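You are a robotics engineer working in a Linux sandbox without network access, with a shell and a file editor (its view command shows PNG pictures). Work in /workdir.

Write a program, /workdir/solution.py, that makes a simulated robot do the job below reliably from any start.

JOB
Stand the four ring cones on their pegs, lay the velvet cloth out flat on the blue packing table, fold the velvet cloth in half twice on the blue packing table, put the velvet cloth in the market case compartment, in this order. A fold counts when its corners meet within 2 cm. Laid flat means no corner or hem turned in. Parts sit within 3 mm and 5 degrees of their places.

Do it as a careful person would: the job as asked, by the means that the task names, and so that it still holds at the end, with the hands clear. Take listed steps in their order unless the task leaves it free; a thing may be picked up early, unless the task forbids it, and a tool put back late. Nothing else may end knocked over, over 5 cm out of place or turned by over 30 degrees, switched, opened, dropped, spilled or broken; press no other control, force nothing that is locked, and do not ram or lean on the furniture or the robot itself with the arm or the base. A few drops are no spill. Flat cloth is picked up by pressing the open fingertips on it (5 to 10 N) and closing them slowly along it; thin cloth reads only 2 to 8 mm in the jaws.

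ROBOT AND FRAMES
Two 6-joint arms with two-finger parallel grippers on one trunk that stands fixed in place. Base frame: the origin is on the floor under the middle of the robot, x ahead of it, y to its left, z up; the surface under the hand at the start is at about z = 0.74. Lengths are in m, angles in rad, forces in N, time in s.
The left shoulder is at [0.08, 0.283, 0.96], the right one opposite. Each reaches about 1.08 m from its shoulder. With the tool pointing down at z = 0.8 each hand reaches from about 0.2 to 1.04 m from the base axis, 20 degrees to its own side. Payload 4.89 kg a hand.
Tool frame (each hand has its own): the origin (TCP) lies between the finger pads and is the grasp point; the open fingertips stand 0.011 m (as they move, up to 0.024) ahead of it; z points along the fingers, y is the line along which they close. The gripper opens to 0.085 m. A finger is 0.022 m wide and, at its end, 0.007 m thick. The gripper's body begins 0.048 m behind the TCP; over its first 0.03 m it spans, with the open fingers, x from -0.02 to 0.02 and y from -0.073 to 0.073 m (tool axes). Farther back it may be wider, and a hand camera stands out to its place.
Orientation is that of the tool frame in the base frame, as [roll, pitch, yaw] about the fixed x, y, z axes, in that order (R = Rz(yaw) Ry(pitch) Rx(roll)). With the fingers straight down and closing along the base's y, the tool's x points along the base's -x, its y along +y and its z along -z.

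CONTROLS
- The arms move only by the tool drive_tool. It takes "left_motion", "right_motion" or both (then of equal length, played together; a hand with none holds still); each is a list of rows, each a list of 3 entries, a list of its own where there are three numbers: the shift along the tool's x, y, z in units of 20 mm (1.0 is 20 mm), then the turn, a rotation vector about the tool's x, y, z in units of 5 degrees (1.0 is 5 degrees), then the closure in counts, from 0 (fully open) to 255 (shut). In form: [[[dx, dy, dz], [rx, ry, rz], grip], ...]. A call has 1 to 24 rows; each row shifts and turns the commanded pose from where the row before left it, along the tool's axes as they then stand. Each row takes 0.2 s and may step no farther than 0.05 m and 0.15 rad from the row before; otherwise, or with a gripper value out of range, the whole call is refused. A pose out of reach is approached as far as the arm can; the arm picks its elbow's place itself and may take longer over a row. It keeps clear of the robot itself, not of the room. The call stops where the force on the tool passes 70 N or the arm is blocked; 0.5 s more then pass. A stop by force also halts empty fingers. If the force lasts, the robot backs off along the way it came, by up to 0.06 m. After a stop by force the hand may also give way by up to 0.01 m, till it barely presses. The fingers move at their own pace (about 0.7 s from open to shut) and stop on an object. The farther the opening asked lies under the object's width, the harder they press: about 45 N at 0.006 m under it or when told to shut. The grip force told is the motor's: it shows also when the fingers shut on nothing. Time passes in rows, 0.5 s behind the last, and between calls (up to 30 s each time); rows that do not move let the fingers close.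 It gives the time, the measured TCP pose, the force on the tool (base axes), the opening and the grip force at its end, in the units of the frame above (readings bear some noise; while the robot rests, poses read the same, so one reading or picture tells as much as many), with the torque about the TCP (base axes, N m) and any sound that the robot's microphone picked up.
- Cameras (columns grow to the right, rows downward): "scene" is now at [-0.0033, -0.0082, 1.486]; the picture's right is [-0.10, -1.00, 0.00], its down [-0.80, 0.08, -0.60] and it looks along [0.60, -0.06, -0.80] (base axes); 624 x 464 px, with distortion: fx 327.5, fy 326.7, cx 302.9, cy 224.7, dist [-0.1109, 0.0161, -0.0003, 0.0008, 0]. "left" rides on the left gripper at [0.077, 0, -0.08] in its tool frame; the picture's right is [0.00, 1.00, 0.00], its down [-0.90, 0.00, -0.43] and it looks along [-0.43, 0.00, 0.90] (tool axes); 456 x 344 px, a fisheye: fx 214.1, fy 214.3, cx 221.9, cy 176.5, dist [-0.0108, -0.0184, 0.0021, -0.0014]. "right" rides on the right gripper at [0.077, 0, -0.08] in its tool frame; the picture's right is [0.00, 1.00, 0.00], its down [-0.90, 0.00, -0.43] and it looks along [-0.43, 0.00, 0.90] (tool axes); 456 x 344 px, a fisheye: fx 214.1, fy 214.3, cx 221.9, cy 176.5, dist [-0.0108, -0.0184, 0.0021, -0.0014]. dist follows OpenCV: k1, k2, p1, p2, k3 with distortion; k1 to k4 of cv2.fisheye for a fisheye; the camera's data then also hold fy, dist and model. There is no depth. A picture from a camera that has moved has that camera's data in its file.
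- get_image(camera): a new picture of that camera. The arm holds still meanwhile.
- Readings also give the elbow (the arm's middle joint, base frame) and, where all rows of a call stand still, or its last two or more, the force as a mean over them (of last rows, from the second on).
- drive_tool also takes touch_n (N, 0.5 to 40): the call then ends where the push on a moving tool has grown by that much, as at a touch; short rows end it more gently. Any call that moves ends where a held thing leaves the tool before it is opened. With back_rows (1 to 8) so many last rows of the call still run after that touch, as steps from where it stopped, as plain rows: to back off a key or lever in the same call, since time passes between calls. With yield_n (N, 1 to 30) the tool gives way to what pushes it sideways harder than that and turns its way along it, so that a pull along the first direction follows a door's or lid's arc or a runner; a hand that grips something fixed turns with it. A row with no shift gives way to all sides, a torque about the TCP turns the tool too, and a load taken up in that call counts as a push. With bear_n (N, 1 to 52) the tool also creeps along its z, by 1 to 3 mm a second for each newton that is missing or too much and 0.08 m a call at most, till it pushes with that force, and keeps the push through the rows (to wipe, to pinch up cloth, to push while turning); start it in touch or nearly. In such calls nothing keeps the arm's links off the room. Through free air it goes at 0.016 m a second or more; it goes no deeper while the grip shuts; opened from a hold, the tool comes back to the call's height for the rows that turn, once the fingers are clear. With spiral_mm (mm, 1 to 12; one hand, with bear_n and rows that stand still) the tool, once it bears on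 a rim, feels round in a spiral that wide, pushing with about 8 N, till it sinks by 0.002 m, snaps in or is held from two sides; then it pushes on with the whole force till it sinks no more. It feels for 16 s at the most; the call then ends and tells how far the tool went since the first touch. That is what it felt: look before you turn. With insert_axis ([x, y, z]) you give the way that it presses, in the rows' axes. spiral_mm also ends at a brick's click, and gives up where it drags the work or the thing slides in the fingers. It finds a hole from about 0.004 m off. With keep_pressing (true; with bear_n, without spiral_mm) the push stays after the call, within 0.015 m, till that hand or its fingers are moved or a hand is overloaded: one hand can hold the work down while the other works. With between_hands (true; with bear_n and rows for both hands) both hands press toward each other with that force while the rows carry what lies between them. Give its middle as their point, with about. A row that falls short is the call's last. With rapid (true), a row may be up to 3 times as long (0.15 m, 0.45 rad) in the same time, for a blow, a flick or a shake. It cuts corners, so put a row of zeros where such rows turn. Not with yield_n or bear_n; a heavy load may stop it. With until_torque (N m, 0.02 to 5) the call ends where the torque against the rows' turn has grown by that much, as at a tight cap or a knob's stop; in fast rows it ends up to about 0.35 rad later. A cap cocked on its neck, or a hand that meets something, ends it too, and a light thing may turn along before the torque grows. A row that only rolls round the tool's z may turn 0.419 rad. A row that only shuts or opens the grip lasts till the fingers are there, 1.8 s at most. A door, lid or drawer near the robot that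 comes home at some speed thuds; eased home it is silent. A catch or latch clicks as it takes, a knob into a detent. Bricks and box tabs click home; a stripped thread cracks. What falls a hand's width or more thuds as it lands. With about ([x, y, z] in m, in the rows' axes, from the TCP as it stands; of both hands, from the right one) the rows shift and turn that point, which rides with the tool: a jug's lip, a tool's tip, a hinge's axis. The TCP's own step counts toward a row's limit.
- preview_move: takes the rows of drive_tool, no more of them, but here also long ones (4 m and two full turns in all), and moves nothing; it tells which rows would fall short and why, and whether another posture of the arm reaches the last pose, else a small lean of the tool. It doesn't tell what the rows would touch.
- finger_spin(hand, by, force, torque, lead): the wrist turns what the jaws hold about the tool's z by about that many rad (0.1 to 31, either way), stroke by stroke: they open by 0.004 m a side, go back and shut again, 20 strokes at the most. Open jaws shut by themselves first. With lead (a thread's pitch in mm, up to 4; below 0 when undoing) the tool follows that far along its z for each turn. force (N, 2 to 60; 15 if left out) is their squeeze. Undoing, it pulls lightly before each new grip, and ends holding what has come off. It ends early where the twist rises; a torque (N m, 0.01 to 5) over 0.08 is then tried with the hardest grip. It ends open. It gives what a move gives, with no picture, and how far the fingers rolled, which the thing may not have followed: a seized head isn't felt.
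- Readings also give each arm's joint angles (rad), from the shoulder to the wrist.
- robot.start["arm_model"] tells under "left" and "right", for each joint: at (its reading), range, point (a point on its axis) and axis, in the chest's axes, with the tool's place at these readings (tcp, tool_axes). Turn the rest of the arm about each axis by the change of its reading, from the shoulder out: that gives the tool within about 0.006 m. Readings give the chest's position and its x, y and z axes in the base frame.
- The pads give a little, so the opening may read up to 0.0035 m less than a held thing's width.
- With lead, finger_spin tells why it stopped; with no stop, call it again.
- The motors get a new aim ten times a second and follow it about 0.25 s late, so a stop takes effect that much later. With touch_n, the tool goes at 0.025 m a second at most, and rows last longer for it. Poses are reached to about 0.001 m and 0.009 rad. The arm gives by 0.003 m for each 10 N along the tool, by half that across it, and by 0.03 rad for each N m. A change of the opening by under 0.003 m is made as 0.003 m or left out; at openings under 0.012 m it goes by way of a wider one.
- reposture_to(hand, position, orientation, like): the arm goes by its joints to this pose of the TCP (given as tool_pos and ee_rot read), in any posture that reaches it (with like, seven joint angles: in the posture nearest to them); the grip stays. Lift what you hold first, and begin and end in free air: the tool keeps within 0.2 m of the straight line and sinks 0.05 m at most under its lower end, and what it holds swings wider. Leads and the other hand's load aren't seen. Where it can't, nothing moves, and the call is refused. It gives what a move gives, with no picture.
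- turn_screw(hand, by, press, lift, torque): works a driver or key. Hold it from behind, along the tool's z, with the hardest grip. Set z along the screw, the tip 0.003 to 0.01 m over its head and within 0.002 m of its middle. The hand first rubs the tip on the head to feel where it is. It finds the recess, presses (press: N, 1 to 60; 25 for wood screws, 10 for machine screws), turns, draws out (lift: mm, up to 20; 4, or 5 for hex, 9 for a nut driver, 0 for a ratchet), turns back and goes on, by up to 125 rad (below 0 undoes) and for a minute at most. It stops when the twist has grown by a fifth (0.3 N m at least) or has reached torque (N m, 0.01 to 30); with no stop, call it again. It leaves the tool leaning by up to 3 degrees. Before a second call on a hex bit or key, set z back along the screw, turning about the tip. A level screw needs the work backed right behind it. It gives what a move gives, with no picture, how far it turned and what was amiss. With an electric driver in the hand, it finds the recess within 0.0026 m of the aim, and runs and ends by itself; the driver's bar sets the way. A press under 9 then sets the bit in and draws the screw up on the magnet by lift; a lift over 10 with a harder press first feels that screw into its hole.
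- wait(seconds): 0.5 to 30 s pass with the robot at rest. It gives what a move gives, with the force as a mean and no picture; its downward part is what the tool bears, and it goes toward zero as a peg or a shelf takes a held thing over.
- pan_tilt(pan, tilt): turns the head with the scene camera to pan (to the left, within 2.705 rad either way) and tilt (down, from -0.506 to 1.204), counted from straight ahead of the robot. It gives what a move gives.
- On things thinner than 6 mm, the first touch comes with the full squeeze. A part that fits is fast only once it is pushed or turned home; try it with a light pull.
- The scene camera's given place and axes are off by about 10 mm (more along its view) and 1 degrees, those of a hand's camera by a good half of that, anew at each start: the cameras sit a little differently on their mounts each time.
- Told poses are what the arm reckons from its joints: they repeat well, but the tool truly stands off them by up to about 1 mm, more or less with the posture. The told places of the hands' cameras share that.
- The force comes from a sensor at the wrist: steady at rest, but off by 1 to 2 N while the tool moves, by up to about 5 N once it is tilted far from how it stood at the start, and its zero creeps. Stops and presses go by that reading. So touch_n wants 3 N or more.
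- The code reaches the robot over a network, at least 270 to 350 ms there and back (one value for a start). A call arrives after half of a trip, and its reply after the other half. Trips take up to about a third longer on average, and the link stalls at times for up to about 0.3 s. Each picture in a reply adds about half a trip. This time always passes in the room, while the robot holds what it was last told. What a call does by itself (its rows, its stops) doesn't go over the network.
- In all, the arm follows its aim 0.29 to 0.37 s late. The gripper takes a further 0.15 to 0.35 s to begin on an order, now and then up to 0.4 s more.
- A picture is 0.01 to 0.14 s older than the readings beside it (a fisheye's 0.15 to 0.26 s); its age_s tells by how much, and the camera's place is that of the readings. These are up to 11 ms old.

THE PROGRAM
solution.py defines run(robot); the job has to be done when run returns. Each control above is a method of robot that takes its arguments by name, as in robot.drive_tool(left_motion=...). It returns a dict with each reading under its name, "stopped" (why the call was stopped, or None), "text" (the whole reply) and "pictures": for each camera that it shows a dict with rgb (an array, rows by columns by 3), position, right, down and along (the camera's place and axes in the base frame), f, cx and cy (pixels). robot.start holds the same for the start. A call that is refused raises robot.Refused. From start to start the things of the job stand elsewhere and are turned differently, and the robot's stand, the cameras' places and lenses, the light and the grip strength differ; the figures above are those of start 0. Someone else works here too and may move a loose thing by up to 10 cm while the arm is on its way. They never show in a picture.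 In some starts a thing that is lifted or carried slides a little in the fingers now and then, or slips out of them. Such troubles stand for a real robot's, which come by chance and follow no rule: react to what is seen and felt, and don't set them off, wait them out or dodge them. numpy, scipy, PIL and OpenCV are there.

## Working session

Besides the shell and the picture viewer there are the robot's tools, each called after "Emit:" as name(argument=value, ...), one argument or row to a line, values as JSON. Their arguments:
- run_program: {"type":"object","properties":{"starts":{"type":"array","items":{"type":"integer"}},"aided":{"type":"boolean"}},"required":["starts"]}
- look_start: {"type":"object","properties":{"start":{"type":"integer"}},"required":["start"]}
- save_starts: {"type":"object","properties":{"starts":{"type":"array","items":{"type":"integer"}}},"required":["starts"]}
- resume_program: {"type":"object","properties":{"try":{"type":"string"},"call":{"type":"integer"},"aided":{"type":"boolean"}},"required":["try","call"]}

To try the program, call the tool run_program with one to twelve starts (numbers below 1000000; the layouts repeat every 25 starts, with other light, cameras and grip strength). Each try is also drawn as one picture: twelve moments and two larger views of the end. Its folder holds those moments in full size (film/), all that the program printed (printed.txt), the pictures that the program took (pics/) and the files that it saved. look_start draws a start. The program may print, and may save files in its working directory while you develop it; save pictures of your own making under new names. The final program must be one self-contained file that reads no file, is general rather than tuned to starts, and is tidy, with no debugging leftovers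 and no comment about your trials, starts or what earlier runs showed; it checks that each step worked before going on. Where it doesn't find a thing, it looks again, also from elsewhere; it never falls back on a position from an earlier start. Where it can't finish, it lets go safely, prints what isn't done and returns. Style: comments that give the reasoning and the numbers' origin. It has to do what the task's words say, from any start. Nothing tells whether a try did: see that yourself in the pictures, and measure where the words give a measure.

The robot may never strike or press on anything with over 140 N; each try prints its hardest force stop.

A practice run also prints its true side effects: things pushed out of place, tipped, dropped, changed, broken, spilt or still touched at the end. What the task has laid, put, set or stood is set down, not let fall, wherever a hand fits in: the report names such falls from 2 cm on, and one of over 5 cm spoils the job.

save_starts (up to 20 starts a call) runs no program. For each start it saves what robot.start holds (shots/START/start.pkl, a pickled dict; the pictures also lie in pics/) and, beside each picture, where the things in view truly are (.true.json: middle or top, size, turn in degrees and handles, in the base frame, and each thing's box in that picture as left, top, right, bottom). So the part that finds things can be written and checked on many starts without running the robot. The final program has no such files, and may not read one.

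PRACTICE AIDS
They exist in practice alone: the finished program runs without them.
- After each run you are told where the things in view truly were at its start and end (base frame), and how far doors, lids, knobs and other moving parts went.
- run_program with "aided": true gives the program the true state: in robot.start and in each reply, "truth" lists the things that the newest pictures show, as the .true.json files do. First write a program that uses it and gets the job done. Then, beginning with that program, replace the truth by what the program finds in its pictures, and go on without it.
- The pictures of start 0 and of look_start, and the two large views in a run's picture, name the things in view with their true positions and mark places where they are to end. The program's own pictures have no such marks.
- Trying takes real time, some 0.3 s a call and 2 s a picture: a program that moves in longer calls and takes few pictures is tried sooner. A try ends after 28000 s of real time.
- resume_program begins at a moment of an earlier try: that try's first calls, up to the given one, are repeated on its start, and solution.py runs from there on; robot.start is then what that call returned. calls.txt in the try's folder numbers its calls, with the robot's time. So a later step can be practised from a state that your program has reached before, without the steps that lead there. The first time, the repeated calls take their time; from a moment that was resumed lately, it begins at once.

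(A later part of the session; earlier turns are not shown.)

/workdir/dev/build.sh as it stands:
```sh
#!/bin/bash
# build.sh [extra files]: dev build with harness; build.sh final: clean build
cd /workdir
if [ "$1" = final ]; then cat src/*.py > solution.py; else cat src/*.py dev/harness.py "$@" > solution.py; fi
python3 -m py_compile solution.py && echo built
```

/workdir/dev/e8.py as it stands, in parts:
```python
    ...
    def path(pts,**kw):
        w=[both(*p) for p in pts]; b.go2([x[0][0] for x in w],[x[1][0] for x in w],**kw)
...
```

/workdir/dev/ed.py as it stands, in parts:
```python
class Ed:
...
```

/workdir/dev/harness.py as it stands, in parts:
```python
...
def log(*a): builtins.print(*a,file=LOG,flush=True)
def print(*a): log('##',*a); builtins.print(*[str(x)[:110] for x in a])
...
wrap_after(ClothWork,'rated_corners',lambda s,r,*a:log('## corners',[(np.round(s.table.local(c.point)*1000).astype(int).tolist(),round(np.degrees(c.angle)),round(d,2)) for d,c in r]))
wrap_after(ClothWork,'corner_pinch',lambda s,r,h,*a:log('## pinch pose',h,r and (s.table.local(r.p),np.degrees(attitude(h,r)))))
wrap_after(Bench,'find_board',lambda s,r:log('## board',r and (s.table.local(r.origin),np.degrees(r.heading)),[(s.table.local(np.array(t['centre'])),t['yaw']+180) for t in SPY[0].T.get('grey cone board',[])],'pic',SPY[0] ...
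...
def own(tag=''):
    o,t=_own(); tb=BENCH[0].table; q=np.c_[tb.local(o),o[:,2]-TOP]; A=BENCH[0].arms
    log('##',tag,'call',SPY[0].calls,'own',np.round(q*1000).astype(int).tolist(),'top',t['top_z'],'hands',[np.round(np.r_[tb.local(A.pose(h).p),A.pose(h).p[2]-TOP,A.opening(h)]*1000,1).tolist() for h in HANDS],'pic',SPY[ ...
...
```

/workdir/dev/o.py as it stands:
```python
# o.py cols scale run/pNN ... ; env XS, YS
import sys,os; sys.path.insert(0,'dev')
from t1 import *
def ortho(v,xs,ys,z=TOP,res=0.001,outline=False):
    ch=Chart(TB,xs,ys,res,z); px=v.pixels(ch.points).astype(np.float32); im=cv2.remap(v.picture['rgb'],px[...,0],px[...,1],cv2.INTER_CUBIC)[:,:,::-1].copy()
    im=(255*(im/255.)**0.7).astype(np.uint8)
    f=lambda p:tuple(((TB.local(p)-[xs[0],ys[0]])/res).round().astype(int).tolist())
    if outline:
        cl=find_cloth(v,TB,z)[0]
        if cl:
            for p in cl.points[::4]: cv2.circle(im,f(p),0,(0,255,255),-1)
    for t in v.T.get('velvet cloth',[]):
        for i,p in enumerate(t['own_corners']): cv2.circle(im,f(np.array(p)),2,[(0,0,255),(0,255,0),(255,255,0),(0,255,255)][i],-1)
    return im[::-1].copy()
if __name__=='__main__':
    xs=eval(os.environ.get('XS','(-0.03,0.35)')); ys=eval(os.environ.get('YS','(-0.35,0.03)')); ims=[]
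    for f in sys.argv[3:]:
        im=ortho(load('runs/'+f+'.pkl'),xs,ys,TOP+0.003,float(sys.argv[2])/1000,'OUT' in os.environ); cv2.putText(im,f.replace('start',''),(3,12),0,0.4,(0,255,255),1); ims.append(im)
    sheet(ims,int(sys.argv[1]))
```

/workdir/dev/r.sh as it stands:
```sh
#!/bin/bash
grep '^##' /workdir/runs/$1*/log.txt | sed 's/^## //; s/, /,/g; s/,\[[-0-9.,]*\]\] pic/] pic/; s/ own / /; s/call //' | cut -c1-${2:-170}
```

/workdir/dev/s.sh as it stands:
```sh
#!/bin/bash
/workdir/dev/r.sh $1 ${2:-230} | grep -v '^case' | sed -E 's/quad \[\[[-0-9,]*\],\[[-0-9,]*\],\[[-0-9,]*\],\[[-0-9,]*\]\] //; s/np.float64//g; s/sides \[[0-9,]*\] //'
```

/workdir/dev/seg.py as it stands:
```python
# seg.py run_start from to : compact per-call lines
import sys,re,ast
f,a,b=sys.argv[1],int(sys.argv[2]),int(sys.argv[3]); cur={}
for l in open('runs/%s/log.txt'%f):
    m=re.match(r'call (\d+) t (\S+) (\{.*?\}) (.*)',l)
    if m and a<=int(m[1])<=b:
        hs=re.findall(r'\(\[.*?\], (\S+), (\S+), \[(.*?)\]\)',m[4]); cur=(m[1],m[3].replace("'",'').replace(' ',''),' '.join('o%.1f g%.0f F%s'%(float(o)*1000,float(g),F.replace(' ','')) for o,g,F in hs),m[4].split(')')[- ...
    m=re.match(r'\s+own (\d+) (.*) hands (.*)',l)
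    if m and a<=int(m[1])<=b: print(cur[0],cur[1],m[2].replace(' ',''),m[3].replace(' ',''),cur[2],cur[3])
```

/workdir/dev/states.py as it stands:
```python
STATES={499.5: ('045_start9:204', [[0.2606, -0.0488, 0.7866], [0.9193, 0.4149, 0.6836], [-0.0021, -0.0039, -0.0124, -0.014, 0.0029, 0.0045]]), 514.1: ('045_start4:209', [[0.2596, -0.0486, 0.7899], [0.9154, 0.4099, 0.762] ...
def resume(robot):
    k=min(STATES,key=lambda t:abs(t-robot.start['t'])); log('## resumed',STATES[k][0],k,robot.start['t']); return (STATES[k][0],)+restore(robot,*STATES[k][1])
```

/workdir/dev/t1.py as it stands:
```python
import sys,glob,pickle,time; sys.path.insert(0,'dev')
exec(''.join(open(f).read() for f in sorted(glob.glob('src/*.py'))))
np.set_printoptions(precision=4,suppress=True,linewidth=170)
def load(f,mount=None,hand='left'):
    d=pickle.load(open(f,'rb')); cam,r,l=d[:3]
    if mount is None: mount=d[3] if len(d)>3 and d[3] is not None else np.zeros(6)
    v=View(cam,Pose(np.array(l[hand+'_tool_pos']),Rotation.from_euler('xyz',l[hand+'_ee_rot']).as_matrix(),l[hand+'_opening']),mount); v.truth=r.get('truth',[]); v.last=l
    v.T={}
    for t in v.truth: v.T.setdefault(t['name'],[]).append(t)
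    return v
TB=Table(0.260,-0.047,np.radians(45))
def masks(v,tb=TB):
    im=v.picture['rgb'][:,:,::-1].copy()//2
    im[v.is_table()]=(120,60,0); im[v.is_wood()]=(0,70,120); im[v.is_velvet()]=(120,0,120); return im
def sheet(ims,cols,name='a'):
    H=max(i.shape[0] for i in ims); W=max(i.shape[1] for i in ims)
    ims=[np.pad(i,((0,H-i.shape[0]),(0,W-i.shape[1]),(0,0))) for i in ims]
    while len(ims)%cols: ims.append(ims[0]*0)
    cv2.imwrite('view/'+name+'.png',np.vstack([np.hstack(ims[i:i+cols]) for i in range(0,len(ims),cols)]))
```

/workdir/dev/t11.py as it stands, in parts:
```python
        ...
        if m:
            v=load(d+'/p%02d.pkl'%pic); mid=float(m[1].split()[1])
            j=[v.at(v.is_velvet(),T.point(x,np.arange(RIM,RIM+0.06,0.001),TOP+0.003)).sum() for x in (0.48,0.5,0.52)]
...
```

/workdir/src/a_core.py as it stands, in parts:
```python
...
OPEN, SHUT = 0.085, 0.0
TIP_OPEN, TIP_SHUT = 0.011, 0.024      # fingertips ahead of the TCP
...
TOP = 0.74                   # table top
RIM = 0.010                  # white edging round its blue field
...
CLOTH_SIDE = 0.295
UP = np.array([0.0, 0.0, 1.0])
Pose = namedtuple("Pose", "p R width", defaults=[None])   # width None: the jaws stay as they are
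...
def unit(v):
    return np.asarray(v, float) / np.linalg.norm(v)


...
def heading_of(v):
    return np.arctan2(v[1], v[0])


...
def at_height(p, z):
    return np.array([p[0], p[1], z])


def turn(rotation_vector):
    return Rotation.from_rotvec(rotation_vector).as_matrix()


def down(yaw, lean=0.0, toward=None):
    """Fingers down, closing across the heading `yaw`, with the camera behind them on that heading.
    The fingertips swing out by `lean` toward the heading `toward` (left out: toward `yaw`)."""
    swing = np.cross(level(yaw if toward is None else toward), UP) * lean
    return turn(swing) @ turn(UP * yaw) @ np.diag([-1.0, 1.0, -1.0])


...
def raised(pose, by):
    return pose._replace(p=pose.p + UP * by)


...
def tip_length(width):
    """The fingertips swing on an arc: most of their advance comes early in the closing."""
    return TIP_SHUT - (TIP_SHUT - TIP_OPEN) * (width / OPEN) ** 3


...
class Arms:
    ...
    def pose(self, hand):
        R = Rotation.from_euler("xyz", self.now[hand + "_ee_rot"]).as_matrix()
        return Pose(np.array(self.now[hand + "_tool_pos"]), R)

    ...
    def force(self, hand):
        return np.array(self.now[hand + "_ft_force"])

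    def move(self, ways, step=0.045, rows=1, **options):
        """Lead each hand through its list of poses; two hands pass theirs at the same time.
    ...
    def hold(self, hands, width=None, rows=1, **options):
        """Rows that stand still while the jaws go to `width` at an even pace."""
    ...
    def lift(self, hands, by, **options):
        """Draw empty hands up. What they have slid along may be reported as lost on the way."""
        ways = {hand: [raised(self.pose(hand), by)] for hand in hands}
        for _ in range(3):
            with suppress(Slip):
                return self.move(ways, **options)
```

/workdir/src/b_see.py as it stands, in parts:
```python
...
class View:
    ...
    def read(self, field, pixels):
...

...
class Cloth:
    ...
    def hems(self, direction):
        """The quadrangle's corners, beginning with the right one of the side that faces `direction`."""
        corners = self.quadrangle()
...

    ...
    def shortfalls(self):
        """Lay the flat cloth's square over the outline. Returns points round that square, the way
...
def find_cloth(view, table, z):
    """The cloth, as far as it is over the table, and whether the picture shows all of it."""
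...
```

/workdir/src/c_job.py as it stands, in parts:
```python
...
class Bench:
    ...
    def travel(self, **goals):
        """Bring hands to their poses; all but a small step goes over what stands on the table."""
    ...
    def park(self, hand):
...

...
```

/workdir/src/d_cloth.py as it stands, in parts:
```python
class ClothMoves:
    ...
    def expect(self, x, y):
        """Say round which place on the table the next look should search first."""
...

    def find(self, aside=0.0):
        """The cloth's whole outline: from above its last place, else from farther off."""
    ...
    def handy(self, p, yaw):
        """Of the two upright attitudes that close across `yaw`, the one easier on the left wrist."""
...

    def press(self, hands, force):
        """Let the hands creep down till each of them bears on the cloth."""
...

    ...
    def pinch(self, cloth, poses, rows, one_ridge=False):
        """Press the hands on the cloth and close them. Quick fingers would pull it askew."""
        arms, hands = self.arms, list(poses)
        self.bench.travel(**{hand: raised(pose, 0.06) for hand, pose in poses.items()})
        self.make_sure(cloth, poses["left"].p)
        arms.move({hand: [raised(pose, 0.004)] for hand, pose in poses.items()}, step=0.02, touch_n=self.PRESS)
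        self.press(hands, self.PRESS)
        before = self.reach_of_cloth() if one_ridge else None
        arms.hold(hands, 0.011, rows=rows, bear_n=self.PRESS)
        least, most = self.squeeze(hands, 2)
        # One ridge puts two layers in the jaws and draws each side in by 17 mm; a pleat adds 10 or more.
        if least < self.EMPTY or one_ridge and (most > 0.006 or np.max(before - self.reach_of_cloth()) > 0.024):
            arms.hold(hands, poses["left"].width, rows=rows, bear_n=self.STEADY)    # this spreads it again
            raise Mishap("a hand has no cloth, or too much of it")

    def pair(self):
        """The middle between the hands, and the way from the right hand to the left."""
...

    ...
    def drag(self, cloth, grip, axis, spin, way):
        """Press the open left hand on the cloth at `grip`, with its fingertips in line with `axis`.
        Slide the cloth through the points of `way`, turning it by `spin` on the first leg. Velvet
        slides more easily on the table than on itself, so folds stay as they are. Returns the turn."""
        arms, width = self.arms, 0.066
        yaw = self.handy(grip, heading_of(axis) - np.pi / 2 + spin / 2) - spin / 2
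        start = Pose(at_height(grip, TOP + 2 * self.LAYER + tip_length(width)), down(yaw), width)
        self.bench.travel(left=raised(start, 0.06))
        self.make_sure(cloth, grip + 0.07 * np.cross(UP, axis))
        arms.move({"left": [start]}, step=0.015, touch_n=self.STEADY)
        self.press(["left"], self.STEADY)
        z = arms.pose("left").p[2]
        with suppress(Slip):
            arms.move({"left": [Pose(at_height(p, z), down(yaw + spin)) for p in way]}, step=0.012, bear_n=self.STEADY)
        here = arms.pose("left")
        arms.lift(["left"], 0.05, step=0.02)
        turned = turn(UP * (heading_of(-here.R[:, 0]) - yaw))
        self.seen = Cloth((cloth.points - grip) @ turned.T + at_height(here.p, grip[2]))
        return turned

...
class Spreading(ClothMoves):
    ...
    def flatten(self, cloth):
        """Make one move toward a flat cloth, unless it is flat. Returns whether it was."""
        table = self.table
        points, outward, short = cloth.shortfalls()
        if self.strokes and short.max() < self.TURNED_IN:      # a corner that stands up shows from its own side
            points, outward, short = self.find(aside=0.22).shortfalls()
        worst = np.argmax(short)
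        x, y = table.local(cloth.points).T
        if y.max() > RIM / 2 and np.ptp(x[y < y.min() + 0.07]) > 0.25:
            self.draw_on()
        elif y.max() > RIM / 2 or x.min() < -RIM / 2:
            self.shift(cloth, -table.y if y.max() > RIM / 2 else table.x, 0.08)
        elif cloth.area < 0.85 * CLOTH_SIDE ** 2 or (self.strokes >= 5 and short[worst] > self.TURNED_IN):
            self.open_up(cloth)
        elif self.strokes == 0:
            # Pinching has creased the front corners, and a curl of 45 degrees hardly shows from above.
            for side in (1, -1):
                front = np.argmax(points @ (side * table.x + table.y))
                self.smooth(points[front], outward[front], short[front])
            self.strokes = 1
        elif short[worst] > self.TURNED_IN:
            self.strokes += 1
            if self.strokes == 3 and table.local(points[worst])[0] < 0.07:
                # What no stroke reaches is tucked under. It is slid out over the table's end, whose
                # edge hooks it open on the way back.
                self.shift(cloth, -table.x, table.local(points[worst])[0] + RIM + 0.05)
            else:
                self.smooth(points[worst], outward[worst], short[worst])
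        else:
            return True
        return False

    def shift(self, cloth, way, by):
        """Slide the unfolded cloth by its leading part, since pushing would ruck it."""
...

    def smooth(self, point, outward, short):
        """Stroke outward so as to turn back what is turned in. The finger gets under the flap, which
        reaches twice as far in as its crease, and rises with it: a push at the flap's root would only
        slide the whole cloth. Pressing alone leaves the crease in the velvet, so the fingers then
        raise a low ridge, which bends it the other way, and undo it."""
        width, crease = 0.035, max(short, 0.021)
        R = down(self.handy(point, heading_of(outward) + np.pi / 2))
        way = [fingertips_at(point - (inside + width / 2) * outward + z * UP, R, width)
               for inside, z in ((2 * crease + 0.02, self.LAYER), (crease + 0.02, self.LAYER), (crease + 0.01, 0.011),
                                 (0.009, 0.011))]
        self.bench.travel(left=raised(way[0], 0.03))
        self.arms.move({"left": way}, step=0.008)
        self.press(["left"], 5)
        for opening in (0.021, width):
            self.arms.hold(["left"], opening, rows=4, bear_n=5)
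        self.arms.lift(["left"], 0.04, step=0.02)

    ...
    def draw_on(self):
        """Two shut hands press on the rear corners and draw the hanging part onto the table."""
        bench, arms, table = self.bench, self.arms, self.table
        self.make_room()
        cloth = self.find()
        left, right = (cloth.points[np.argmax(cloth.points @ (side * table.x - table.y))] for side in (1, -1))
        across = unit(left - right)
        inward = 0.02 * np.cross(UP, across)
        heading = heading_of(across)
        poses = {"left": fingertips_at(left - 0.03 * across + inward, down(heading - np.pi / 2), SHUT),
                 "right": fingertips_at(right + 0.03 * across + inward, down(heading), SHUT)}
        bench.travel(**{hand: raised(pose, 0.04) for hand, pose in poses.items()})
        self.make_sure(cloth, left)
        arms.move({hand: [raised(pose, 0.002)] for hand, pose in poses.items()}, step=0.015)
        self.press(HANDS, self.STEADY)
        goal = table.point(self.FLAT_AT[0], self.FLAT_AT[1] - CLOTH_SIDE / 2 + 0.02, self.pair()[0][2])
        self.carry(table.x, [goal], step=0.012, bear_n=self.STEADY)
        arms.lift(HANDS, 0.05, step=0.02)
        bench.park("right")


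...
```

```bash
cd /workdir; cat dev/mk.py; python3 dev/mk.py 055_start41:194; python3 dev/mk.py 055_start38:203; cat > dev/x15.py <<'E'
def spin(w,grip,yaw0,yaw1,w0,w1,force=4,parts=3,tag=''):
    A=w.arms; b=w.bench
    start=Pose(at_height(grip,TOP+2*w.LAYER+tip_length(w0)),down(yaw0),w0)
    b.travel(left=raised(start,0.06)); A.move({'left':[start]},step=0.015,touch_n=4); w.press(['left'],force)
    if w1!=w0: A.hold(['left'],w1,rows=3,bear_n=force)
    own(tag+' pressed')
    for k in range(1,parts+1):
        with suppress(Slip): A.move({'left':[Pose(at_height(grip,A.pose('left').p[2]),down(yaw0+(yaw1-yaw0)*k/parts))]},step=0.012,bear_n=force)
        own(tag+' F%.1f g%.1f'%(A.force('left')[2],A.now['left_finger_force']))
    A.lift(['left'],0.05,step=0.02); own(tag+' lifted')
def dev_run(robot):
    tag,b,A,w=resume(robot); T=b.table
    w.folds=1; w.open_side=T.y; w.expect(0.16,-0.12)
    c=w.find(); a_,b_,c_,d_=c.hems(T.x); axis=unit(a_+b_-c_-d_); mid=(c_+d_)/2+0.1505*axis
    yaw=w.handy(mid,heading_of(axis)-np.pi/2+np.pi/4)-np.pi/4
    plan=[(0.066,0.066,4,'same'),(0.062,0.066,4,'spread'),(0.062,0.066,7,'spread7'),(0.085,0.085,4,'open'),(0.066,0.0625,4,'close'),(0.066,0.0625,4,'close')]
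    for i,(w0,w1,f,t) in enumerate(plan):
        ys=(yaw,yaw+np.pi/2) if i%2==0 else (yaw+np.pi/2,yaw)
        spin(w,mid,*ys,w0,w1,f,tag=t)
        w.expect(0.16,-0.12); c=w.find(); mid=c.middle
E
dev/build.sh dev/states.py dev/x15.py
```

```text
# mk.py run_start:call ... -> dev/states.py with restore args keyed by robot time
import sys,re,os,ast
S={}
if os.path.exists('dev/states.py'): exec(open('dev/states.py').read().split('\n')[0]); S=STATES
for a in sys.argv[1:]:
    run,call=a.split(':'); last=None
    for l in open('runs/%s/log.txt'%run):
        m=re.match(r'## case \[(.*?)\] table \[(.*?)\] mount \[(.*?)\]',l)
        if m: last=[[float(x) for x in m[i].split()] for i in (2,1,3)]
        m=re.match(r'call (\d+) t (\S+)',l)
        if m and int(m[1])==int(call): S[float(m[2])]=(a,last); print(a,m[2]); break
open('dev/states.py','w').write('STATES=%r\n'%S+'''def resume(robot):
    k=min(STATES,key=lambda t:abs(t-robot.start['t'])); log('## resumed',STATES[k][0],k,robot.start['t']); return (STATES[k][0],)+restore(robot,*STATES[k][1])
''')
built
```

Emit:
resume_program(
  try="055_start41",
  call=194,
  aided=true,
)

```text
start 41: the program ran to its end; ended at 626 s after 66 calls; force stops 0; side effects: none; picture: runs/056_start41/film.png
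truly, at the start (base frame, m): market case middle [0.638, 0.148, 0.756], turned -136.0 degrees; ring cone middle [0.89, 0.094, 0.786], turned 133.0 degrees; ring cone middle [0.843, 0.051, 0.786], turned 133.0 degrees; ring cone middle [0.796, 0.007, 0.786], turned 133.0 degrees; ring cone middle [0.749, -0.036, 0.786], turned 133.0 degrees; velvet cloth middle [0.949, 0.301, 0.755], its own corners [[0.97, 0.364, 0.741], [0.883, 0.323, 0.741], [0.879, 0.163, 0.741], [1.029, 0.34, 0.741]], 35% lying open; blue packing table top [0.902, 0.23, 0.74], turned 135.0 degrees; market case compartment top [0.61, 0.121, 0.746], turned -136.0 degrees; grey cone board middle [0.82, 0.029, 0.743], turned -137.0 degrees
truly, at the end (base frame, m): market case middle [0.911, 0.419, 0.756], turned -136.0 degrees; ring cone middle [0.927, 0.544, 0.786], turned 173.0 degrees; ring cone middle [0.963, 0.506, 0.786], turned 134.0 degrees; ring cone middle [0.999, 0.469, 0.786], turned 133.0 degrees; ring cone middle [1.035, 0.432, 0.786], turned 133.0 degrees; velvet cloth middle [0.504, 0.046, 0.742], its own corners [[0.556, 0.201, 0.741], [0.357, -0.016, 0.742], [0.353, -0.019, 0.744], [0.551, 0.194, 0.747]], 50% lying open; blue packing table top [0.902, 0.23, 0.74], turned 135.0 degrees; market case compartment top [0.882, 0.392, 0.746], turned -136.0 degrees
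```

```bash
cd /workdir; grep '^## ' runs/056_start41/log.txt | grep -v '^## find' | sed -E 's/ //g; s/,\[-14[0-9.]*,.*//' | cut -c1-170
```

```text
##resumed053_start17:191458.9458.9
##samepressedcall6own[[305,-51,1],[20,-51,2],[14,-49,4],[297,-52,7]]top0.755hands[[161.8,-110.2,19.0,65.6]
##sameF3.7g1.2call7own[[260,10,1],[13,-106,2],[6,-107,4],[253,6,7]]top0.764hands[[161.3,-109.8,19.3,65.1]
##sameF4.9g0.9call8own[[188,42,-8],[31,-181,2],[26,-184,4],[183,37,5]]top0.764hands[[161.8,-109.9,19.2,65.1]
##sameF3.6g1.1call9own[[107,34,-5],[84,-235,2],[81,-241,4],[107,27,7]]top0.764hands[[161.9,-109.8,19.3,65.1]
##sameliftedcall10own[[107,34,-5],[83,-238,2],[81,-243,4],[107,27,7]]top0.765hands[[162.3,-109.1,67.9,64.9]
##spreadpressedcall16own[[107,34,-5],[84,-240,2],[81,-246,4],[107,27,7]]top0.762hands[[174.7,-117.2,19.1,66.0]
##spreadF3.9g1.7call17own[[187,44,-18],[49,-208,2],[45,-213,4],[183,43,-2]]top0.763hands[[175.7,-116.5,18.9,66.4]
##spreadF4.8g1.3call18own[[267,23,1],[20,-135,2],[14,-137,3],[261,18,8]]top0.764hands[[175.4,-116.7,18.8,66.4]
##spreadF3.2g0.9call19own[[323,-41,1],[30,-58,2],[24,-57,3],[315,-41,8]]top0.765hands[[175.2,-117.4,19.1,66.4]
##spreadliftedcall20own[[323,-41,1],[30,-58,2],[24,-57,4],[316,-42,7]]top0.76hands[[175.1,-117.1,67.4,66.0]
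##spread7pressedcall28own[[325,-41,1],[31,-58,2],[25,-56,4],[316,-43,7]]top0.757hands[[187.6,-105.5,19.2,65.1]
##spread7F7.9g1.9call29own[[282,15,1],[26,-116,2],[20,-117,4],[274,10,8]]top0.755hands[[186.6,-105.1,19.1,65.1]
##spread7F7.2g2.2call30own[[210,43,-12],[54,-195,2],[49,-198,4],[205,39,3]]top0.756hands[[187.2,-105.1,19.1,65.1]
##spread7F8.3g2.4call31own[[134,37,-7],[110,-245,2],[108,-250,4],[134,30,7]]top0.758hands[[187.4,-104.8,19.1,65.1]
##spread7liftedcall32own[[133,36,-7],[111,-248,2],[109,-253,4],[133,29,7]]top0.754hands[[187.2,-104.1,66.7,64.5]
##openpressedcall37own[[133,36,-7],[111,-248,2],[110,-253,4],[133,29,7]]top0.753hands[[201.4,-121.4,12.8,84.5]
##openF4.1g2.0call38own[[219,43,-22],[64,-199,2],[61,-202,4],[215,44,-5]]top0.753hands[[201.3,-120.7,12.9,84.5]
##openF4.4g1.3call39own[[302,20,1],[44,-119,2],[39,-121,4],[296,15,8]]top0.753hands[[201.6,-120.8,12.9,84.5]
##openF4.1g1.4call40own[[358,-48,1],[65,-42,2],[60,-42,4],[350,-48,8]]top0.753hands[[201.5,-120.7,12.9,84.5]
##openliftedcall41own[[359,-47,1],[65,-42,2],[60,-42,4],[350,-48,7]]top0.751hands[[201.4,-120.4,61.0,83.6]
##closepressedcall49own[[358,-48,1],[65,-42,2],[60,-41,4],[350,-48,8]]top0.751hands[[215.3,-104.5,19.6,63.1]
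##closeF2.0g0.8call50own[[317,12,1],[58,-105,2],[53,-106,4],[310,8,7]]top0.757hands[[215.9,-103.4,20.0,62.7]
##closeF5.3g1.2call51own[[246,43,-14],[78,-183,2],[75,-185,4],[241,40,2]]top0.757hands[[215.3,-103.9,19.7,63.1]
##closeF5.1g0.9call52own[[166,34,-21],[137,-239,2],[135,-244,4],[166,35,4]]top0.758hands[[216.0,-102.9,19.8,63.1]
##closeliftedcall53own[[166,33,-22],[137,-241,2],[135,-245,4],[167,36,2]]top0.755hands[[215.8,-102.9,68.1,62.7]
##closepressedcall59own[[166,34,-21],[137,-241,2],[135,-245,4],[167,36,4]]top0.755hands[[234.1,-116.2,20.0,63.1]
##closeF4.7g1.0call60own[[244,40,-28],[101,-203,2],[99,-207,4],[240,45,-9]]top0.762hands[[234.5,-115.6,19.6,62.7]
##closeF5.0g1.0call61own[[327,28,1],[75,-124,2],[70,-126,4],[320,23,8]]top0.761hands[[234.4,-115.3,19.6,62.7]
##closeF2.4g0.8call62own[[385,-36,1],[92,-45,2],[87,-45,4],[377,-37,8]]top0.763hands[[234.9,-115.0,19.9,62.7]
##closeliftedcall63own[[386,-35,1],[92,-45,2],[87,-45,4],[377,-36,7]]top0.758hands[[234.5,-114.6,68.7,62.5]
##real385t625.4
```

```bash
cd /workdir; python3 dev/seg.py 056_start41 1 10 | cut -c1-170;  python3 dev/seg.py 056_start41 33 41 | cut -c1-170; grep -n "85\|OPEN" dev/xlib.py | head; ls runs/056_start41 | head -20; XS='(-0.03,0.42)' YS='(-0.30,0.06)' python3 dev/o.py 4 1.5 056_start41/p00 056_start41/p01 056_start41/p02 056_start41/p03 056_start41/p04 056_start41/p05 056_start41/p06 056_start41/p07
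```

```text
1 {} [[309,-51,1],[18,-52,2],[8,-49,4],[301,-52,8]] [[160,15,224],[-143,-168,310]] o85.1 g0 F-0.5,0.3,-0.2 
3 {} [[309,-51,1],[18,-52,2],[8,-49,4],[301,-52,8]] [[162,-110,169],[-143,-168,310]] o67.1 g0 F-0.4,0.6,0.4 
4 {} [[309,-51,1],[18,-52,2],[8,-49,4],[301,-52,8]] [[162,-110,85],[-143,-168,310]] o67.1 g0 F-0.9,0.3,0.3 
5 {touch_n:4} [[309,-51,1],[18,-52,2],[8,-49,4],[301,-52,8]] [[161,-110,24],[-143,-168,310]] o67.1 g0 F-0.4,0.3,0.7 
6 {bear_n:4} [[305,-51,1],[20,-51,2],[14,-49,4],[297,-52,7]] [[162,-110,19],[-143,-168,310]] o65.6 g3 F-0.5,-1.2,6.9 
7 {bear_n:4} [[260,10,1],[13,-106,2],[6,-107,4],[253,6,7]] [[161,-110,19],[-143,-168,310]] o65.1 g1 F-1.2,0.3,3.7 
8 {bear_n:4} [[188,42,-8],[31,-181,2],[26,-184,4],[183,37,5]] [[162,-110,19],[-143,-168,310]] o65.1 g1 F-0.7,-0.4,4.9 
9 {bear_n:4} [[107,34,-5],[84,-235,2],[81,-241,4],[107,27,7]] [[162,-110,19],[-143,-168,310]] o65.1 g1 F0.1,0.2,3.6 
10 {} [[107,34,-5],[83,-238,2],[81,-243,4],[107,27,7]] [[162,-109,68],[-143,-168,310]] o64.9 g0 F-0.7,0.3,0.0 
33 {} [[133,36,-7],[111,-248,2],[109,-253,4],[133,29,7]] [[160,14,225],[-143,-168,310]] o83.6 g0 F-0.2,0.0,-0.1 
35 {} [[133,36,-7],[111,-248,2],[109,-253,4],[133,29,7]] [[202,-120,77],[-143,-168,310]] o83.6 g0 F-0.4,0.3,0.0 
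36 {touch_n:4} [[133,36,-7],[111,-248,2],[109,-253,4],[133,29,7]] [[201,-121,17],[-143,-168,310]] o83.6 g0 F-1.0,0.0,0.2 
37 {bear_n:4} [[133,36,-7],[111,-248,2],[110,-253,4],[133,29,7]] [[201,-121,13],[-143,-168,310]] o84.5 g1 F-1.6,-1.0,4.5 
38 {bear_n:4} [[219,43,-22],[64,-199,2],[61,-202,4],[215,44,-5]] [[201,-121,13],[-143,-168,310]] o84.5 g2 F-1.1,-1.0,4.1 
39 {bear_n:4} [[302,20,1],[44,-119,2],[39,-121,4],[296,15,8]] [[202,-121,13],[-143,-168,310]] o84.5 g1 F-1.3,-0.1,4.4 
40 {bear_n:4} [[358,-48,1],[65,-42,2],[60,-42,4],[350,-48,8]] [[202,-121,13],[-143,-168,310]] o84.5 g1 F-1.1,0.4,4.1 
41 {} [[359,-47,1],[65,-42,2],[60,-42,4],[350,-48,7]] [[201,-120,61],[-143,-168,310]] o83.6 g0 F-1.2,0.2,-0.4 
4:    A=b.arms; s=Pose(at_height(at,TOP+TIP_OPEN+0.003*layers),down(yaw0),OPEN)
calls.txt
film
film.png
log.txt
p00.pkl
p01.pkl
p02.pkl
p03.pkl
p04.pkl
p05.pkl
p06.pkl
pics
printed.txt
solution.pyTraceback (most recent call last):
  File "/workdir/dev/o.py", line 18, in <module>
    im=ortho(load('runs/'+f+'.pkl'),xs,ys,TOP+0.003,float(sys.argv[2])/1000,'OUT' in os.environ); cv2.putText(im,f.replace('start',''),(3,12),0,0.4,(0,255,255),1); ims.append(im)
             ~~~~^^^^^^^^^^^^^^^^^^
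  File "/workdir/dev/t1.py", line 5, in load
    d=pickle.load(open(f,'rb')); cam,r,l=d[:3]
                  ~~~~^^^^^^^^
FileNotFoundError: [Errno 2] No such file or directory: 'runs/056_start41/p07.pkl'
```

View /workdir/view/a.png

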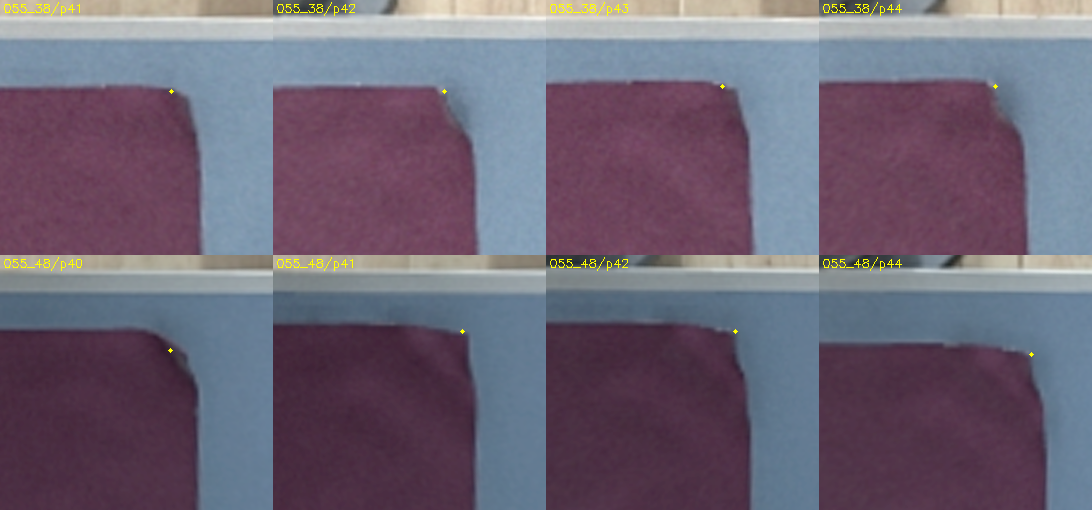

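```bash
cd /workdir
cat > /tmp/e.py <<'E'
import sys; sys.path.insert(0,'dev')
from ed import Ed
e=Ed('d_cloth.py')
e('''        slides more easily on the table than on itself, so folds stay as they are. Returns the turn."""
        arms, width = self.arms, 0.066
''','''        slides more easily on the table than on itself, so folds stay as they are. Jaws that aren't
        at their stop may close a little under the push, and raise a ruck. Returns the turn."""
        arms = self.arms
''')
e("TOP + 2 * self.LAYER + tip_length(width)), down(yaw), width)","TOP + 2 * self.LAYER + TIP_OPEN), down(yaw), OPEN)")
e('''            self.shift(cloth, -table.y if y.max() > RIM / 2 else table.x, 0.08)
''','''            way = -table.y if y.max() > RIM / 2 else table.x
            self.shift(cloth, way, np.clip(CLOTH_SIDE + 0.025 - np.ptp(cloth.points @ way), 0.025, 0.08))
''')
e('''        goal = table.point(self.FLAT_AT[0], self.FLAT_AT[1] - CLOTH_SIDE / 2 + 0.02, self.pair()[0][2])
''','''        # What is missing of the rear hem's length hangs over the table's end.
        hidden = np.clip(CLOTH_SIDE - np.linalg.norm(left - right), 0.0, 0.04)
        goal = table.point(self.FLAT_AT[0] + hidden / 2, self.FLAT_AT[1] - CLOTH_SIDE / 2 + 0.02, self.pair()[0][2])
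''')
e('''        points, outward, short = cloth.shortfalls()
        if self.strokes and short.max() < self.TURNED_IN:      # a corner that stands up shows from its own side
            points, outward, short = self.find(aside=0.22).shortfalls()
''','''        points, outward, short = cloth.shortfalls()
        # A corner that only stands up shows from its own side. It gets a few strokes, no more.
        if 0 < self.strokes < 5 and short.max() < self.TURNED_IN:
            cloth = self.find(aside=0.22)
            points, outward, short = cloth.shortfalls()
''')
e("self.smooth(points[front], outward[front], short[front])","self.smooth(cloth, points[front], outward[front], short[front])")
e("self.smooth(points[worst], outward[worst], short[worst])","self.smooth(cloth, points[worst], outward[worst], short[worst])")
e("def smooth(self, point, outward, short):","def smooth(self, cloth, point, outward, short):")
e('''        width, crease = 0.035, max(short, 0.021)
''','''        width, crease = 0.035, max(short, 0.021)
        # For that the finger has to end on the flap's last 10 mm. Where they lie is known across the
        # stroke, from the outline's tip, but only roughly along it, so the strokes take turns.
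        near = cloth.points[np.linalg.norm(cloth.points - point, axis=1) < crease + 0.02] - point
        side, end = np.cross(UP, outward), (0.009, 0.009, 0.015)[self.strokes % 3]
        if len(near):
            tip = near[near @ outward > np.max(near @ outward) - 0.002].mean(0)
            point = point + np.clip(tip @ side, -0.01, 0.01) * side
''')
e('''                                 (0.009, 0.011))]''','''                                 (end, 0.011))]''')
e("> 0.024):","> 0.026):")
E
python3 /tmp/e.py; cat dev/ed.py; rm dev/states.py; python3 dev/mk.py 055_start38:203; cat > dev/x16.py <<'E'
def dev_run(robot):
    tag,b,A,w=resume(robot); T=b.table
    w.expect(0.23,-0.17); b.park('left')
    for strokes in (1,2,1,2):
        w.strokes=strokes
        w.find(); c=w.find(aside=0.22); p,o,s=c.shortfalls(); k=np.argmax(p@(T.x+T.y))
        w.smooth(c,p[k],o[k],s[k])
        if own('after %d'%strokes)[3,2]<TOP+0.009: break
    w.find(); w.find(aside=0.22)
E
dev/build.sh dev/states.py dev/x16.py
```

```text
class Ed:
    def __init__(s,p): s.p='/workdir/src/'+p; s.s=open(s.p).read()
    def __call__(s,a,b):
        assert s.s.count(a)==1,(a,s.s.count(a)); s.s=s.s.replace(a,b); open(s.p,'w').write(s.s); return s
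built
```

Emit:
resume_program(
  try="055_start38",
  call=203,
  aided=true,
)

```text
start 38: the program ran to its end; ended at 481 s after 0 calls; force stops 0; side effects: none; picture: runs/057_start38/film.png
truly, at the start (base frame, m): market case middle [0.635, 0.139, 0.756], turned -129.0 degrees; ring cone middle [0.876, 0.061, 0.786], turned 123.0 degrees; ring cone middle [0.822, 0.026, 0.786], turned 123.0 degrees; ring cone middle [0.768, -0.009, 0.786], turned 123.0 degrees; ring cone middle [0.715, -0.044, 0.786], turned 123.0 degrees; velvet cloth middle [0.949, 0.301, 0.755], its own corners [[0.97, 0.364, 0.741], [0.883, 0.323, 0.741], [0.879, 0.163, 0.741], [1.029, 0.34, 0.741]], 35% lying open; blue packing table top [0.902, 0.23, 0.74], turned 135.0 degrees; market case compartment top [0.61, 0.109, 0.746], turned -129.0 degrees; grey cone board middle [0.795, 0.008, 0.743], turned -147.0 degrees
truly, at the end (base frame, m): market case middle [0.921, 0.419, 0.756], turned -130.0 degrees; ring cone middle [0.924, 0.544, 0.786], turned -98.0 degrees; ring cone middle [0.964, 0.511, 0.786], turned 130.0 degrees; ring cone middle [1.004, 0.477, 0.786], turned 132.0 degrees; ring cone middle [1.044, 0.444, 0.786], turned 132.0 degrees; velvet cloth middle [0.55, -0.003, 0.742], its own corners [[0.733, -0.017, 0.747], [0.553, -0.209, 0.741], [0.341, -0.007, 0.744], [0.539, 0.189, 0.757]], 97% lying open; blue packing table top [0.902, 0.23, 0.74], turned 135.0 degrees; market case compartment top [0.896, 0.389, 0.746], turned -130.0 degrees; grey cone board middle [0.821, 0.028, 0.743], turned -145.0 degrees
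CRASH ValueError('min() iterable argument is empty')
```

```bash
cd /workdir; grep -n "^call 20[1-4]" runs/055_start38/log.txt | cut -c1-60; python3 dev/mk.py 055_start38:202; sed -i 's/int(m\[1\])==int(call)/int(m[1])>=int(call)/' dev/mk.py; python3 dev/mk.py 055_start38:203; dev/build.sh dev/states.py dev/x16.py
```

```text
375:call 202 t 480.3 {} ([0.5778, 0.2804, 0.9654], 0.0832, 0
378:call 204 t 486.1 {} ([0.5505, 0.127, 0.7961], 0.035, 0.2
055_start38:202 480.3
055_start38:203 486.1
built
```

Emit:
resume_program(
  try="055_start38",
  call=203,
  aided=true,
)

```text
start 38: the program ran to its end; ended at 548 s after 27 calls; force stops 0; side effects: none; picture: runs/058_start38/film.png
truly, at the start (base frame, m): market case middle [0.635, 0.139, 0.756], turned -129.0 degrees; ring cone middle [0.876, 0.061, 0.786], turned 123.0 degrees; ring cone middle [0.822, 0.026, 0.786], turned 123.0 degrees; ring cone middle [0.768, -0.009, 0.786], turned 123.0 degrees; ring cone middle [0.715, -0.044, 0.786], turned 123.0 degrees; velvet cloth middle [0.949, 0.301, 0.755], its own corners [[0.97, 0.364, 0.741], [0.883, 0.323, 0.741], [0.879, 0.163, 0.741], [1.029, 0.34, 0.741]], 35% lying open; blue packing table top [0.902, 0.23, 0.74], turned 135.0 degrees; market case compartment top [0.61, 0.109, 0.746], turned -129.0 degrees; grey cone board middle [0.795, 0.008, 0.743], turned -147.0 degrees
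truly, at the end (base frame, m): market case middle [0.921, 0.419, 0.756], turned -130.0 degrees; ring cone middle [0.924, 0.544, 0.786], turned -98.0 degrees; ring cone middle [0.964, 0.511, 0.786], turned 130.0 degrees; ring cone middle [1.004, 0.477, 0.786], turned 132.0 degrees; ring cone middle [1.044, 0.444, 0.786], turned 132.0 degrees; velvet cloth middle [0.549, 0.003, 0.742], its own corners [[0.731, -0.01, 0.749], [0.554, -0.203, 0.741], [0.339, -0.002, 0.744], [0.541, 0.204, 0.744]], 98% lying open; blue packing table top [0.902, 0.23, 0.74], turned 135.0 degrees; market case compartment top [0.896, 0.389, 0.746], turned -130.0 degrees; grey cone board middle [0.821, 0.028, 0.743], turned -145.0 degrees
```

```bash
cd /workdir; dev/s.sh 058_start38 200 | cut -c1-170
```

```text
resumed 055_start38:202 480.3 480.7
find 3 [[354,-313,7],[91,-322,1],[83,-29,4],[362,-30,17]] open 0.97 top 0.757 miss 0.013 area 0.0853 pic 0 box [296.0,306.0]
find 5 [[354,-313,7],[91,-322,1],[83,-29,4],[362,-30,17]] open 0.97 top 0.757 miss 0.019 area 0.0848 pic 1 box [301.0,307.0]
smooth 12 [[357,-310,8],[94,-320,1],[83,-28,4],[363,-27,16]] open 1.0 top 0.756 
after 1 12 [[357,-310,8],[94,-320,1],[83,-28,4],[363,-27,16]] top 0.756 hands [[355.8,-36.5,63.0,35.0]] pic 2
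find 14 [[357,-310,8],[94,-320,1],[83,-28,4],[363,-27,16]] open 1.0 top 0.756 miss 0.013 area 0.0857 pic 2 box [301.0,306.0]
find 16 [[357,-310,8],[94,-320,1],[83,-28,4],[363,-27,16]] open 1.0 top 0.756 miss 0.020 area 0.0851 pic 3 box [302.0,307.0]
smooth 23 [[358,-306,9],[96,-318,1],[86,-24,4],[374,-21,4]] open 0.98 top 0.755 
after 2 23 [[358,-306,9],[96,-318,1],[86,-24,4],[374,-21,4]] top 0.755 hands [[354.4,-39.1,62.9,35.7]] pic 4
find 25 [[358,-306,9],[96,-318,1],[86,-24,4],[374,-21,4]] open 0.98 top 0.755 miss 0.011 area 0.0859 pic 4 box [299.0,309.0]
find 27 [[358,-306,9],[96,-318,1],[86,-24,4],[374,-21,4]] open 0.98 top 0.755 miss 0.018 area 0.0855 pic 5 box [302.0,308.0]
real 129 t 546.9
```

```bash
cd /workdir; cat > dev/t12.py <<'E'
import sys,re; sys.path.insert(0,'dev')
from t1 import *
for d in sorted(glob.glob('runs/05[58]*')):
    L=open(d+'/log.txt').read().split('\n'); prev=None; sm=False
    for l in L:
        if l.startswith('## smooth') or l.startswith('## resumed'): sm=True; prev=None
        if l.startswith(('## pinch','## drag')): sm=False; prev=None
        m=re.match(r'## find call (\d+) own (\[\[.*?\]\]).* pic (\d+)',l)
        if m and sm:
            v=load(d+'/p%02d.pkl'%int(m[3])); c=find_cloth(v,TB,TOP+0.003)[0]; p,o,s=c.shortfalls(); own=eval(m[2])
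            ks=[np.argmax(p@(a*TB.x+b*TB.y)) for a,b in ((1,-1),(-1,-1),(-1,1),(1,1))]
            tipx=(c.points@TB.x)[np.linalg.norm(c.points-p[ks[3]],axis=1)<0.05]; tip=np.max(c.points@unit(TB.x+TB.y))
            cur=(np.round(s[ks]*1000).astype(int).tolist(),round(s.max()*1000),tip,own)
            if prev and prev[3]==own: print(d[5:].replace('start',''),m[1],'z',[q[2] for q in own],prev[0],prev[1],cur[0],cur[1],'tip moved %.1f'%((prev[2]-tip)*1000))
            prev=cur
E
python3 dev/t12.py
```

```text
055_27 183 z [1, 1, 1, 5] [3, 6, 2, 8] 8 [1, 7, 5, 9] 9 tip moved 0.7
055_28 183 z [1, 1, 4, 21] [4, 9, 5, 13] 13 [4, 10, 4, 21] 21 tip moved 8.5
055_28 194 z [1, 1, 5, 4] [3, 8, 4, 7] 8 [3, 9, 5, 8] 9 tip moved 1.4
055_29 178 z [1, 1, 1, 5] [3, 9, 4, 7] 9 [3, 11, 4, 8] 11 tip moved 1.6
055_31 171 z [1, 1, 1, 21] [2, 7, 3, 10] 10 [2, 7, 3, 19] 19 tip moved 9.3
055_31 182 z [1, 1, 1, 4] [2, 6, 2, 6] 6 [2, 7, 3, 8] 8 tip moved 0.6
055_34 171 z [1, 1, 5, 1] [3, 8, 3, 13] 13 [3, 8, 4, 13] 13 tip moved 1.8
055_35 219 z [1, 1, 1, 6] [3, 6, 3, 7] 7 [3, 7, 6, 9] 9 tip moved 2.9
055_38 183 z [1, 1, 3, 17] [2, 6, 1, 14] 14 [2, 8, 1, 19] 19 tip moved 3.4
055_38 203 z [7, 1, 4, 17] [10, 9, 2, 13] 13 [16, 10, 2, 20] 20 tip moved 4.0
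055_38 214 z [8, 1, 4, 16] [12, 8, 0, 12] 12 [18, 9, 2, 18] 18 tip moved 4.1
055_38 225 z [9, 1, 4, 16] [11, 8, 0, 12] 12 [19, 9, 1, 19] 19 tip moved 4.8
055_38 236 z [9, 1, 4, 16] [10, 8, 0, 13] 13 [18, 9, 0, 20] 20 tip moved 3.1
055_38 242 z [9, 1, 4, 16] [18, 9, 0, 20] 20 [17, 8, 1, 19] 19 tip moved 0.0
055_38 303 z [1, 1, 1, 17] [3, 7, 12, 4] 12 [9, 8, 14, 5] 14 tip moved 0.4
055_38 316 z [1, 1, 1, 17] [3, 8, 11, 4] 11 [8, 6, 12, 4] 12 tip moved 0.2
055_41 173 z [1, 1, 1, 5] [3, 8, 5, 8] 8 [3, 9, 6, 8] 9 tip moved 0.2
055_42 182 z [1, 1, 1, 6] [4, 7, 3, 8] 8 [3, 8, 4, 10] 10 tip moved 1.6
055_44 183 z [1, 1, 1, 7] [3, 7, 3, 10] 10 [2, 6, 4, 11] 11 tip moved 2.7
055_48 211 z [7, 1, 1, 8] [12, 6, 3, 10] 12 [20, 8, 5, 13] 20 tip moved 2.1
055_48 223 z [7, 1, 2, 8] [11, 7, 5, 9] 11 [16, 9, 6, 13] 16 tip moved 2.8
055_48 235 z [7, 1, 2, 8] [8, 8, 5, 8] 8 [14, 9, 6, 11] 14 tip moved 1.9
055_49 185 z [1, 1, 7, 6] [3, 6, 2, 6] 6 [2, 7, 2, 8] 8 tip moved 3.0
058_38 5 z [7, 1, 4, 17] [12, 8, 1, 12] 12 [16, 10, 2, 20] 20 tip moved 4.8
058_38 16 z [8, 1, 4, 16] [11, 8, 1, 13] 13 [17, 10, 2, 20] 20 tip moved 4.1
058_38 27 z [9, 1, 4, 4] [12, 8, 0, 8] 12 [17, 10, 1, 11] 17 tip moved 0.7
```

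```bash
cd /workdir; dev/s.sh 053_start19 200 | sed -n '/^second_fold/,$p' | grep -vE '^(pinch pose|board|corners|middle|bring|find)' | cut -c1-120 | head -48
```

```text
second_fold 255 [[437,-253,7],[427,-265,1],[427,-270,6],[504,-188,6]] open 0.26 top 0.775 GAP3d 112 level 112
drag 264 [[461,13,6],[439,10,1],[435,8,8],[534,-47,5]] open 0.26 top 0.772 
drag 273 [[468,20,5],[447,17,0],[443,17,7],[539,-45,5]] open 0.26 top 0.77 
take_at_edge 284 [[468,20,7],[447,17,0],[443,17,7],[539,-45,5]] open 0.26 top 0.77 o3.2 g44 o85.1 g0
stow 291 [[706,-52,11],[687,-39,7],[683,-41,12],[751,-128,25]] open 0.25 top 0.783 GAP3d 112 level 111
pinch 301 [[704,-66,11],[689,-38,7],[685,-39,11],[761,-133,16]] open 0.25 top 0.785 o7.2 g31 o85.1 g0
trail 305 [[163,-61,2],[134,-132,1],[129,-135,5],[189,-36,2]] open 0.18 top 0.788 
drag 317 [[137,-93,1],[143,-208,1],[140,-214,3],[184,-103,4]] open 0.22 top 0.795 
shift 317 [[137,-93,1],[143,-208,1],[140,-214,3],[184,-103,4]] open 0.22 top 0.795 
spread 0.18 False 330
pinch 334 [[120,-78,1],[150,-222,2],[151,-228,12],[173,-113,6]] open 0.21 top 0.775 o4.0 g44 o2.5 g44
spread 0.205 True 338
cloth,trying again: the cloth didn't hang open
trail 346 [[189,-309,1],[160,-59,18],[164,-24,15],[148,-289,19]] open 0.35 top 0.788 
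spread 0.263 False 361
pinch 365 [[225,-306,1],[149,-54,18],[155,-27,8],[145,-279,27]] open 0.41 top 0.77 o3.6 g10 o1.5 g44
spread 0.254 False 368
cloth,trying again: the cloth didn't hang open
trail 377 [[74,-227,2],[150,-300,5],[101,-262,42],[194,-50,36]] open 0.39 top 0.794 
pinch 397 [[71,-208,1],[161,-284,6],[94,-244,34],[193,-40,15]] open 0.4 top 0.789 o2.5 g44 o84.7 g0
trail 400 [[85,-231,1],[157,-320,5],[21,-229,4],[180,-43,21]] open 0.51 top 0.779 
spread 0.286 False 414
pinch 418 [[82,-232,1],[145,-328,0],[1,-194,6],[192,-43,16]] open 0.53 top 0.772 o3.2 g11 o2.1 g44
spread 0.313 True 421
drape 427 [[257,-231,10],[99,-52,1],[219,-56,1],[408,-28,14]] open 0.71 top 0.765 
drag 437 [[256,-313,9],[91,-120,1],[219,-63,1],[406,-67,14]] open 0.82 top 0.767 
shift 437 [[256,-313,9],[91,-120,1],[219,-63,1],[406,-67,14]] open 0.82 top 0.767 
drag 447 [[256,-391,9],[87,-196,1],[221,-59,2],[406,-144,14]] open 0.88 top 0.762 
shift 447 [[256,-391,9],[87,-196,1],[221,-59,2],[406,-144,14]] open 0.88 top 0.762 
smooth 457 [[278,-381,9],[86,-195,3],[236,-49,1],[426,-141,55]] open 0.89 top 0.795 
smooth 463 [[235,-305,9],[52,-110,1],[218,22,-77],[427,-95,9]] open 0.89 top 0.757 
drag 473 [[235,-383,9],[46,-169,1],[216,26,5],[427,-164,8]] open 0.98 top 0.757 
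shift 473 [[235,-383,9],[46,-169,1],[216,26,5],[427,-164,8]] open 0.98 top 0.757 
drag 483 [[236,-462,6],[46,-249,1],[215,-51,7],[420,-251,5]] open 0.94 top 0.764 
shift 483 [[236,-462,6],[46,-249,1],[215,-51,7],[420,-251,5]] open 0.94 top 0.764 
smooth 511 [[175,-461,7],[10,-251,9],[147,-53,6],[361,-241,9]] open 0.96 top 0.756 
drag 538 [[245,-461,7],[32,-265,1],[223,-51,7],[439,-243,8]] open 0.99 top 0.75 
shift 538 [[245,-461,7],[32,-265,1],[223,-51,7],[439,-243,8]] open 0.99 top 0.75 
spread 0.235 False 562
pinch 566 [[260,-449,7],[46,-252,1],[214,-63,6],[427,-257,8]] open 0.88 top 0.756 o2.1 g44 o2.1 g44
first_fold 572 [[382,-54,1],[91,-53,5],[90,-50,7],[376,-51,12]] open 0.52 top 0.753 GAPS [4.0,13.0]
drag 583 [[451,23,-10],[439,-259,5],[438,-261,7],[448,23,9]] open 0.51 top 0.751 
take_at_edge 592 [[452,26,-6],[439,-259,5],[438,-261,7],[449,24,6]] open 0.51 top 0.75 o2.9 g11 o85.1 g0
second_fold 597 [[446,-256,21],[440,-260,5],[438,-261,7],[444,-258,8]] open 0.27 top 0.761 GAP3d 18 level 9
drag 606 [[461,19,20],[456,24,1],[455,26,2],[459,21,6]] open 0.27 top 0.76 
take_at_edge 620 [[463,18,23],[455,23,5],[455,25,7],[458,20,8]] open 0.27 top 0.763 o4.0 g44 o85.1 g0
stow 627 [[692,-50,26],[687,-40,10],[685,-40,12],[689,-46,13]] open 0.26 top 0.772 GAP3d 20 level 12
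tidy 645 [[264,-54,26],[260,-43,10],[257,-44,12],[262,-50,13]] open 0.26 top 0.772 GAP3d 20 level 12
```

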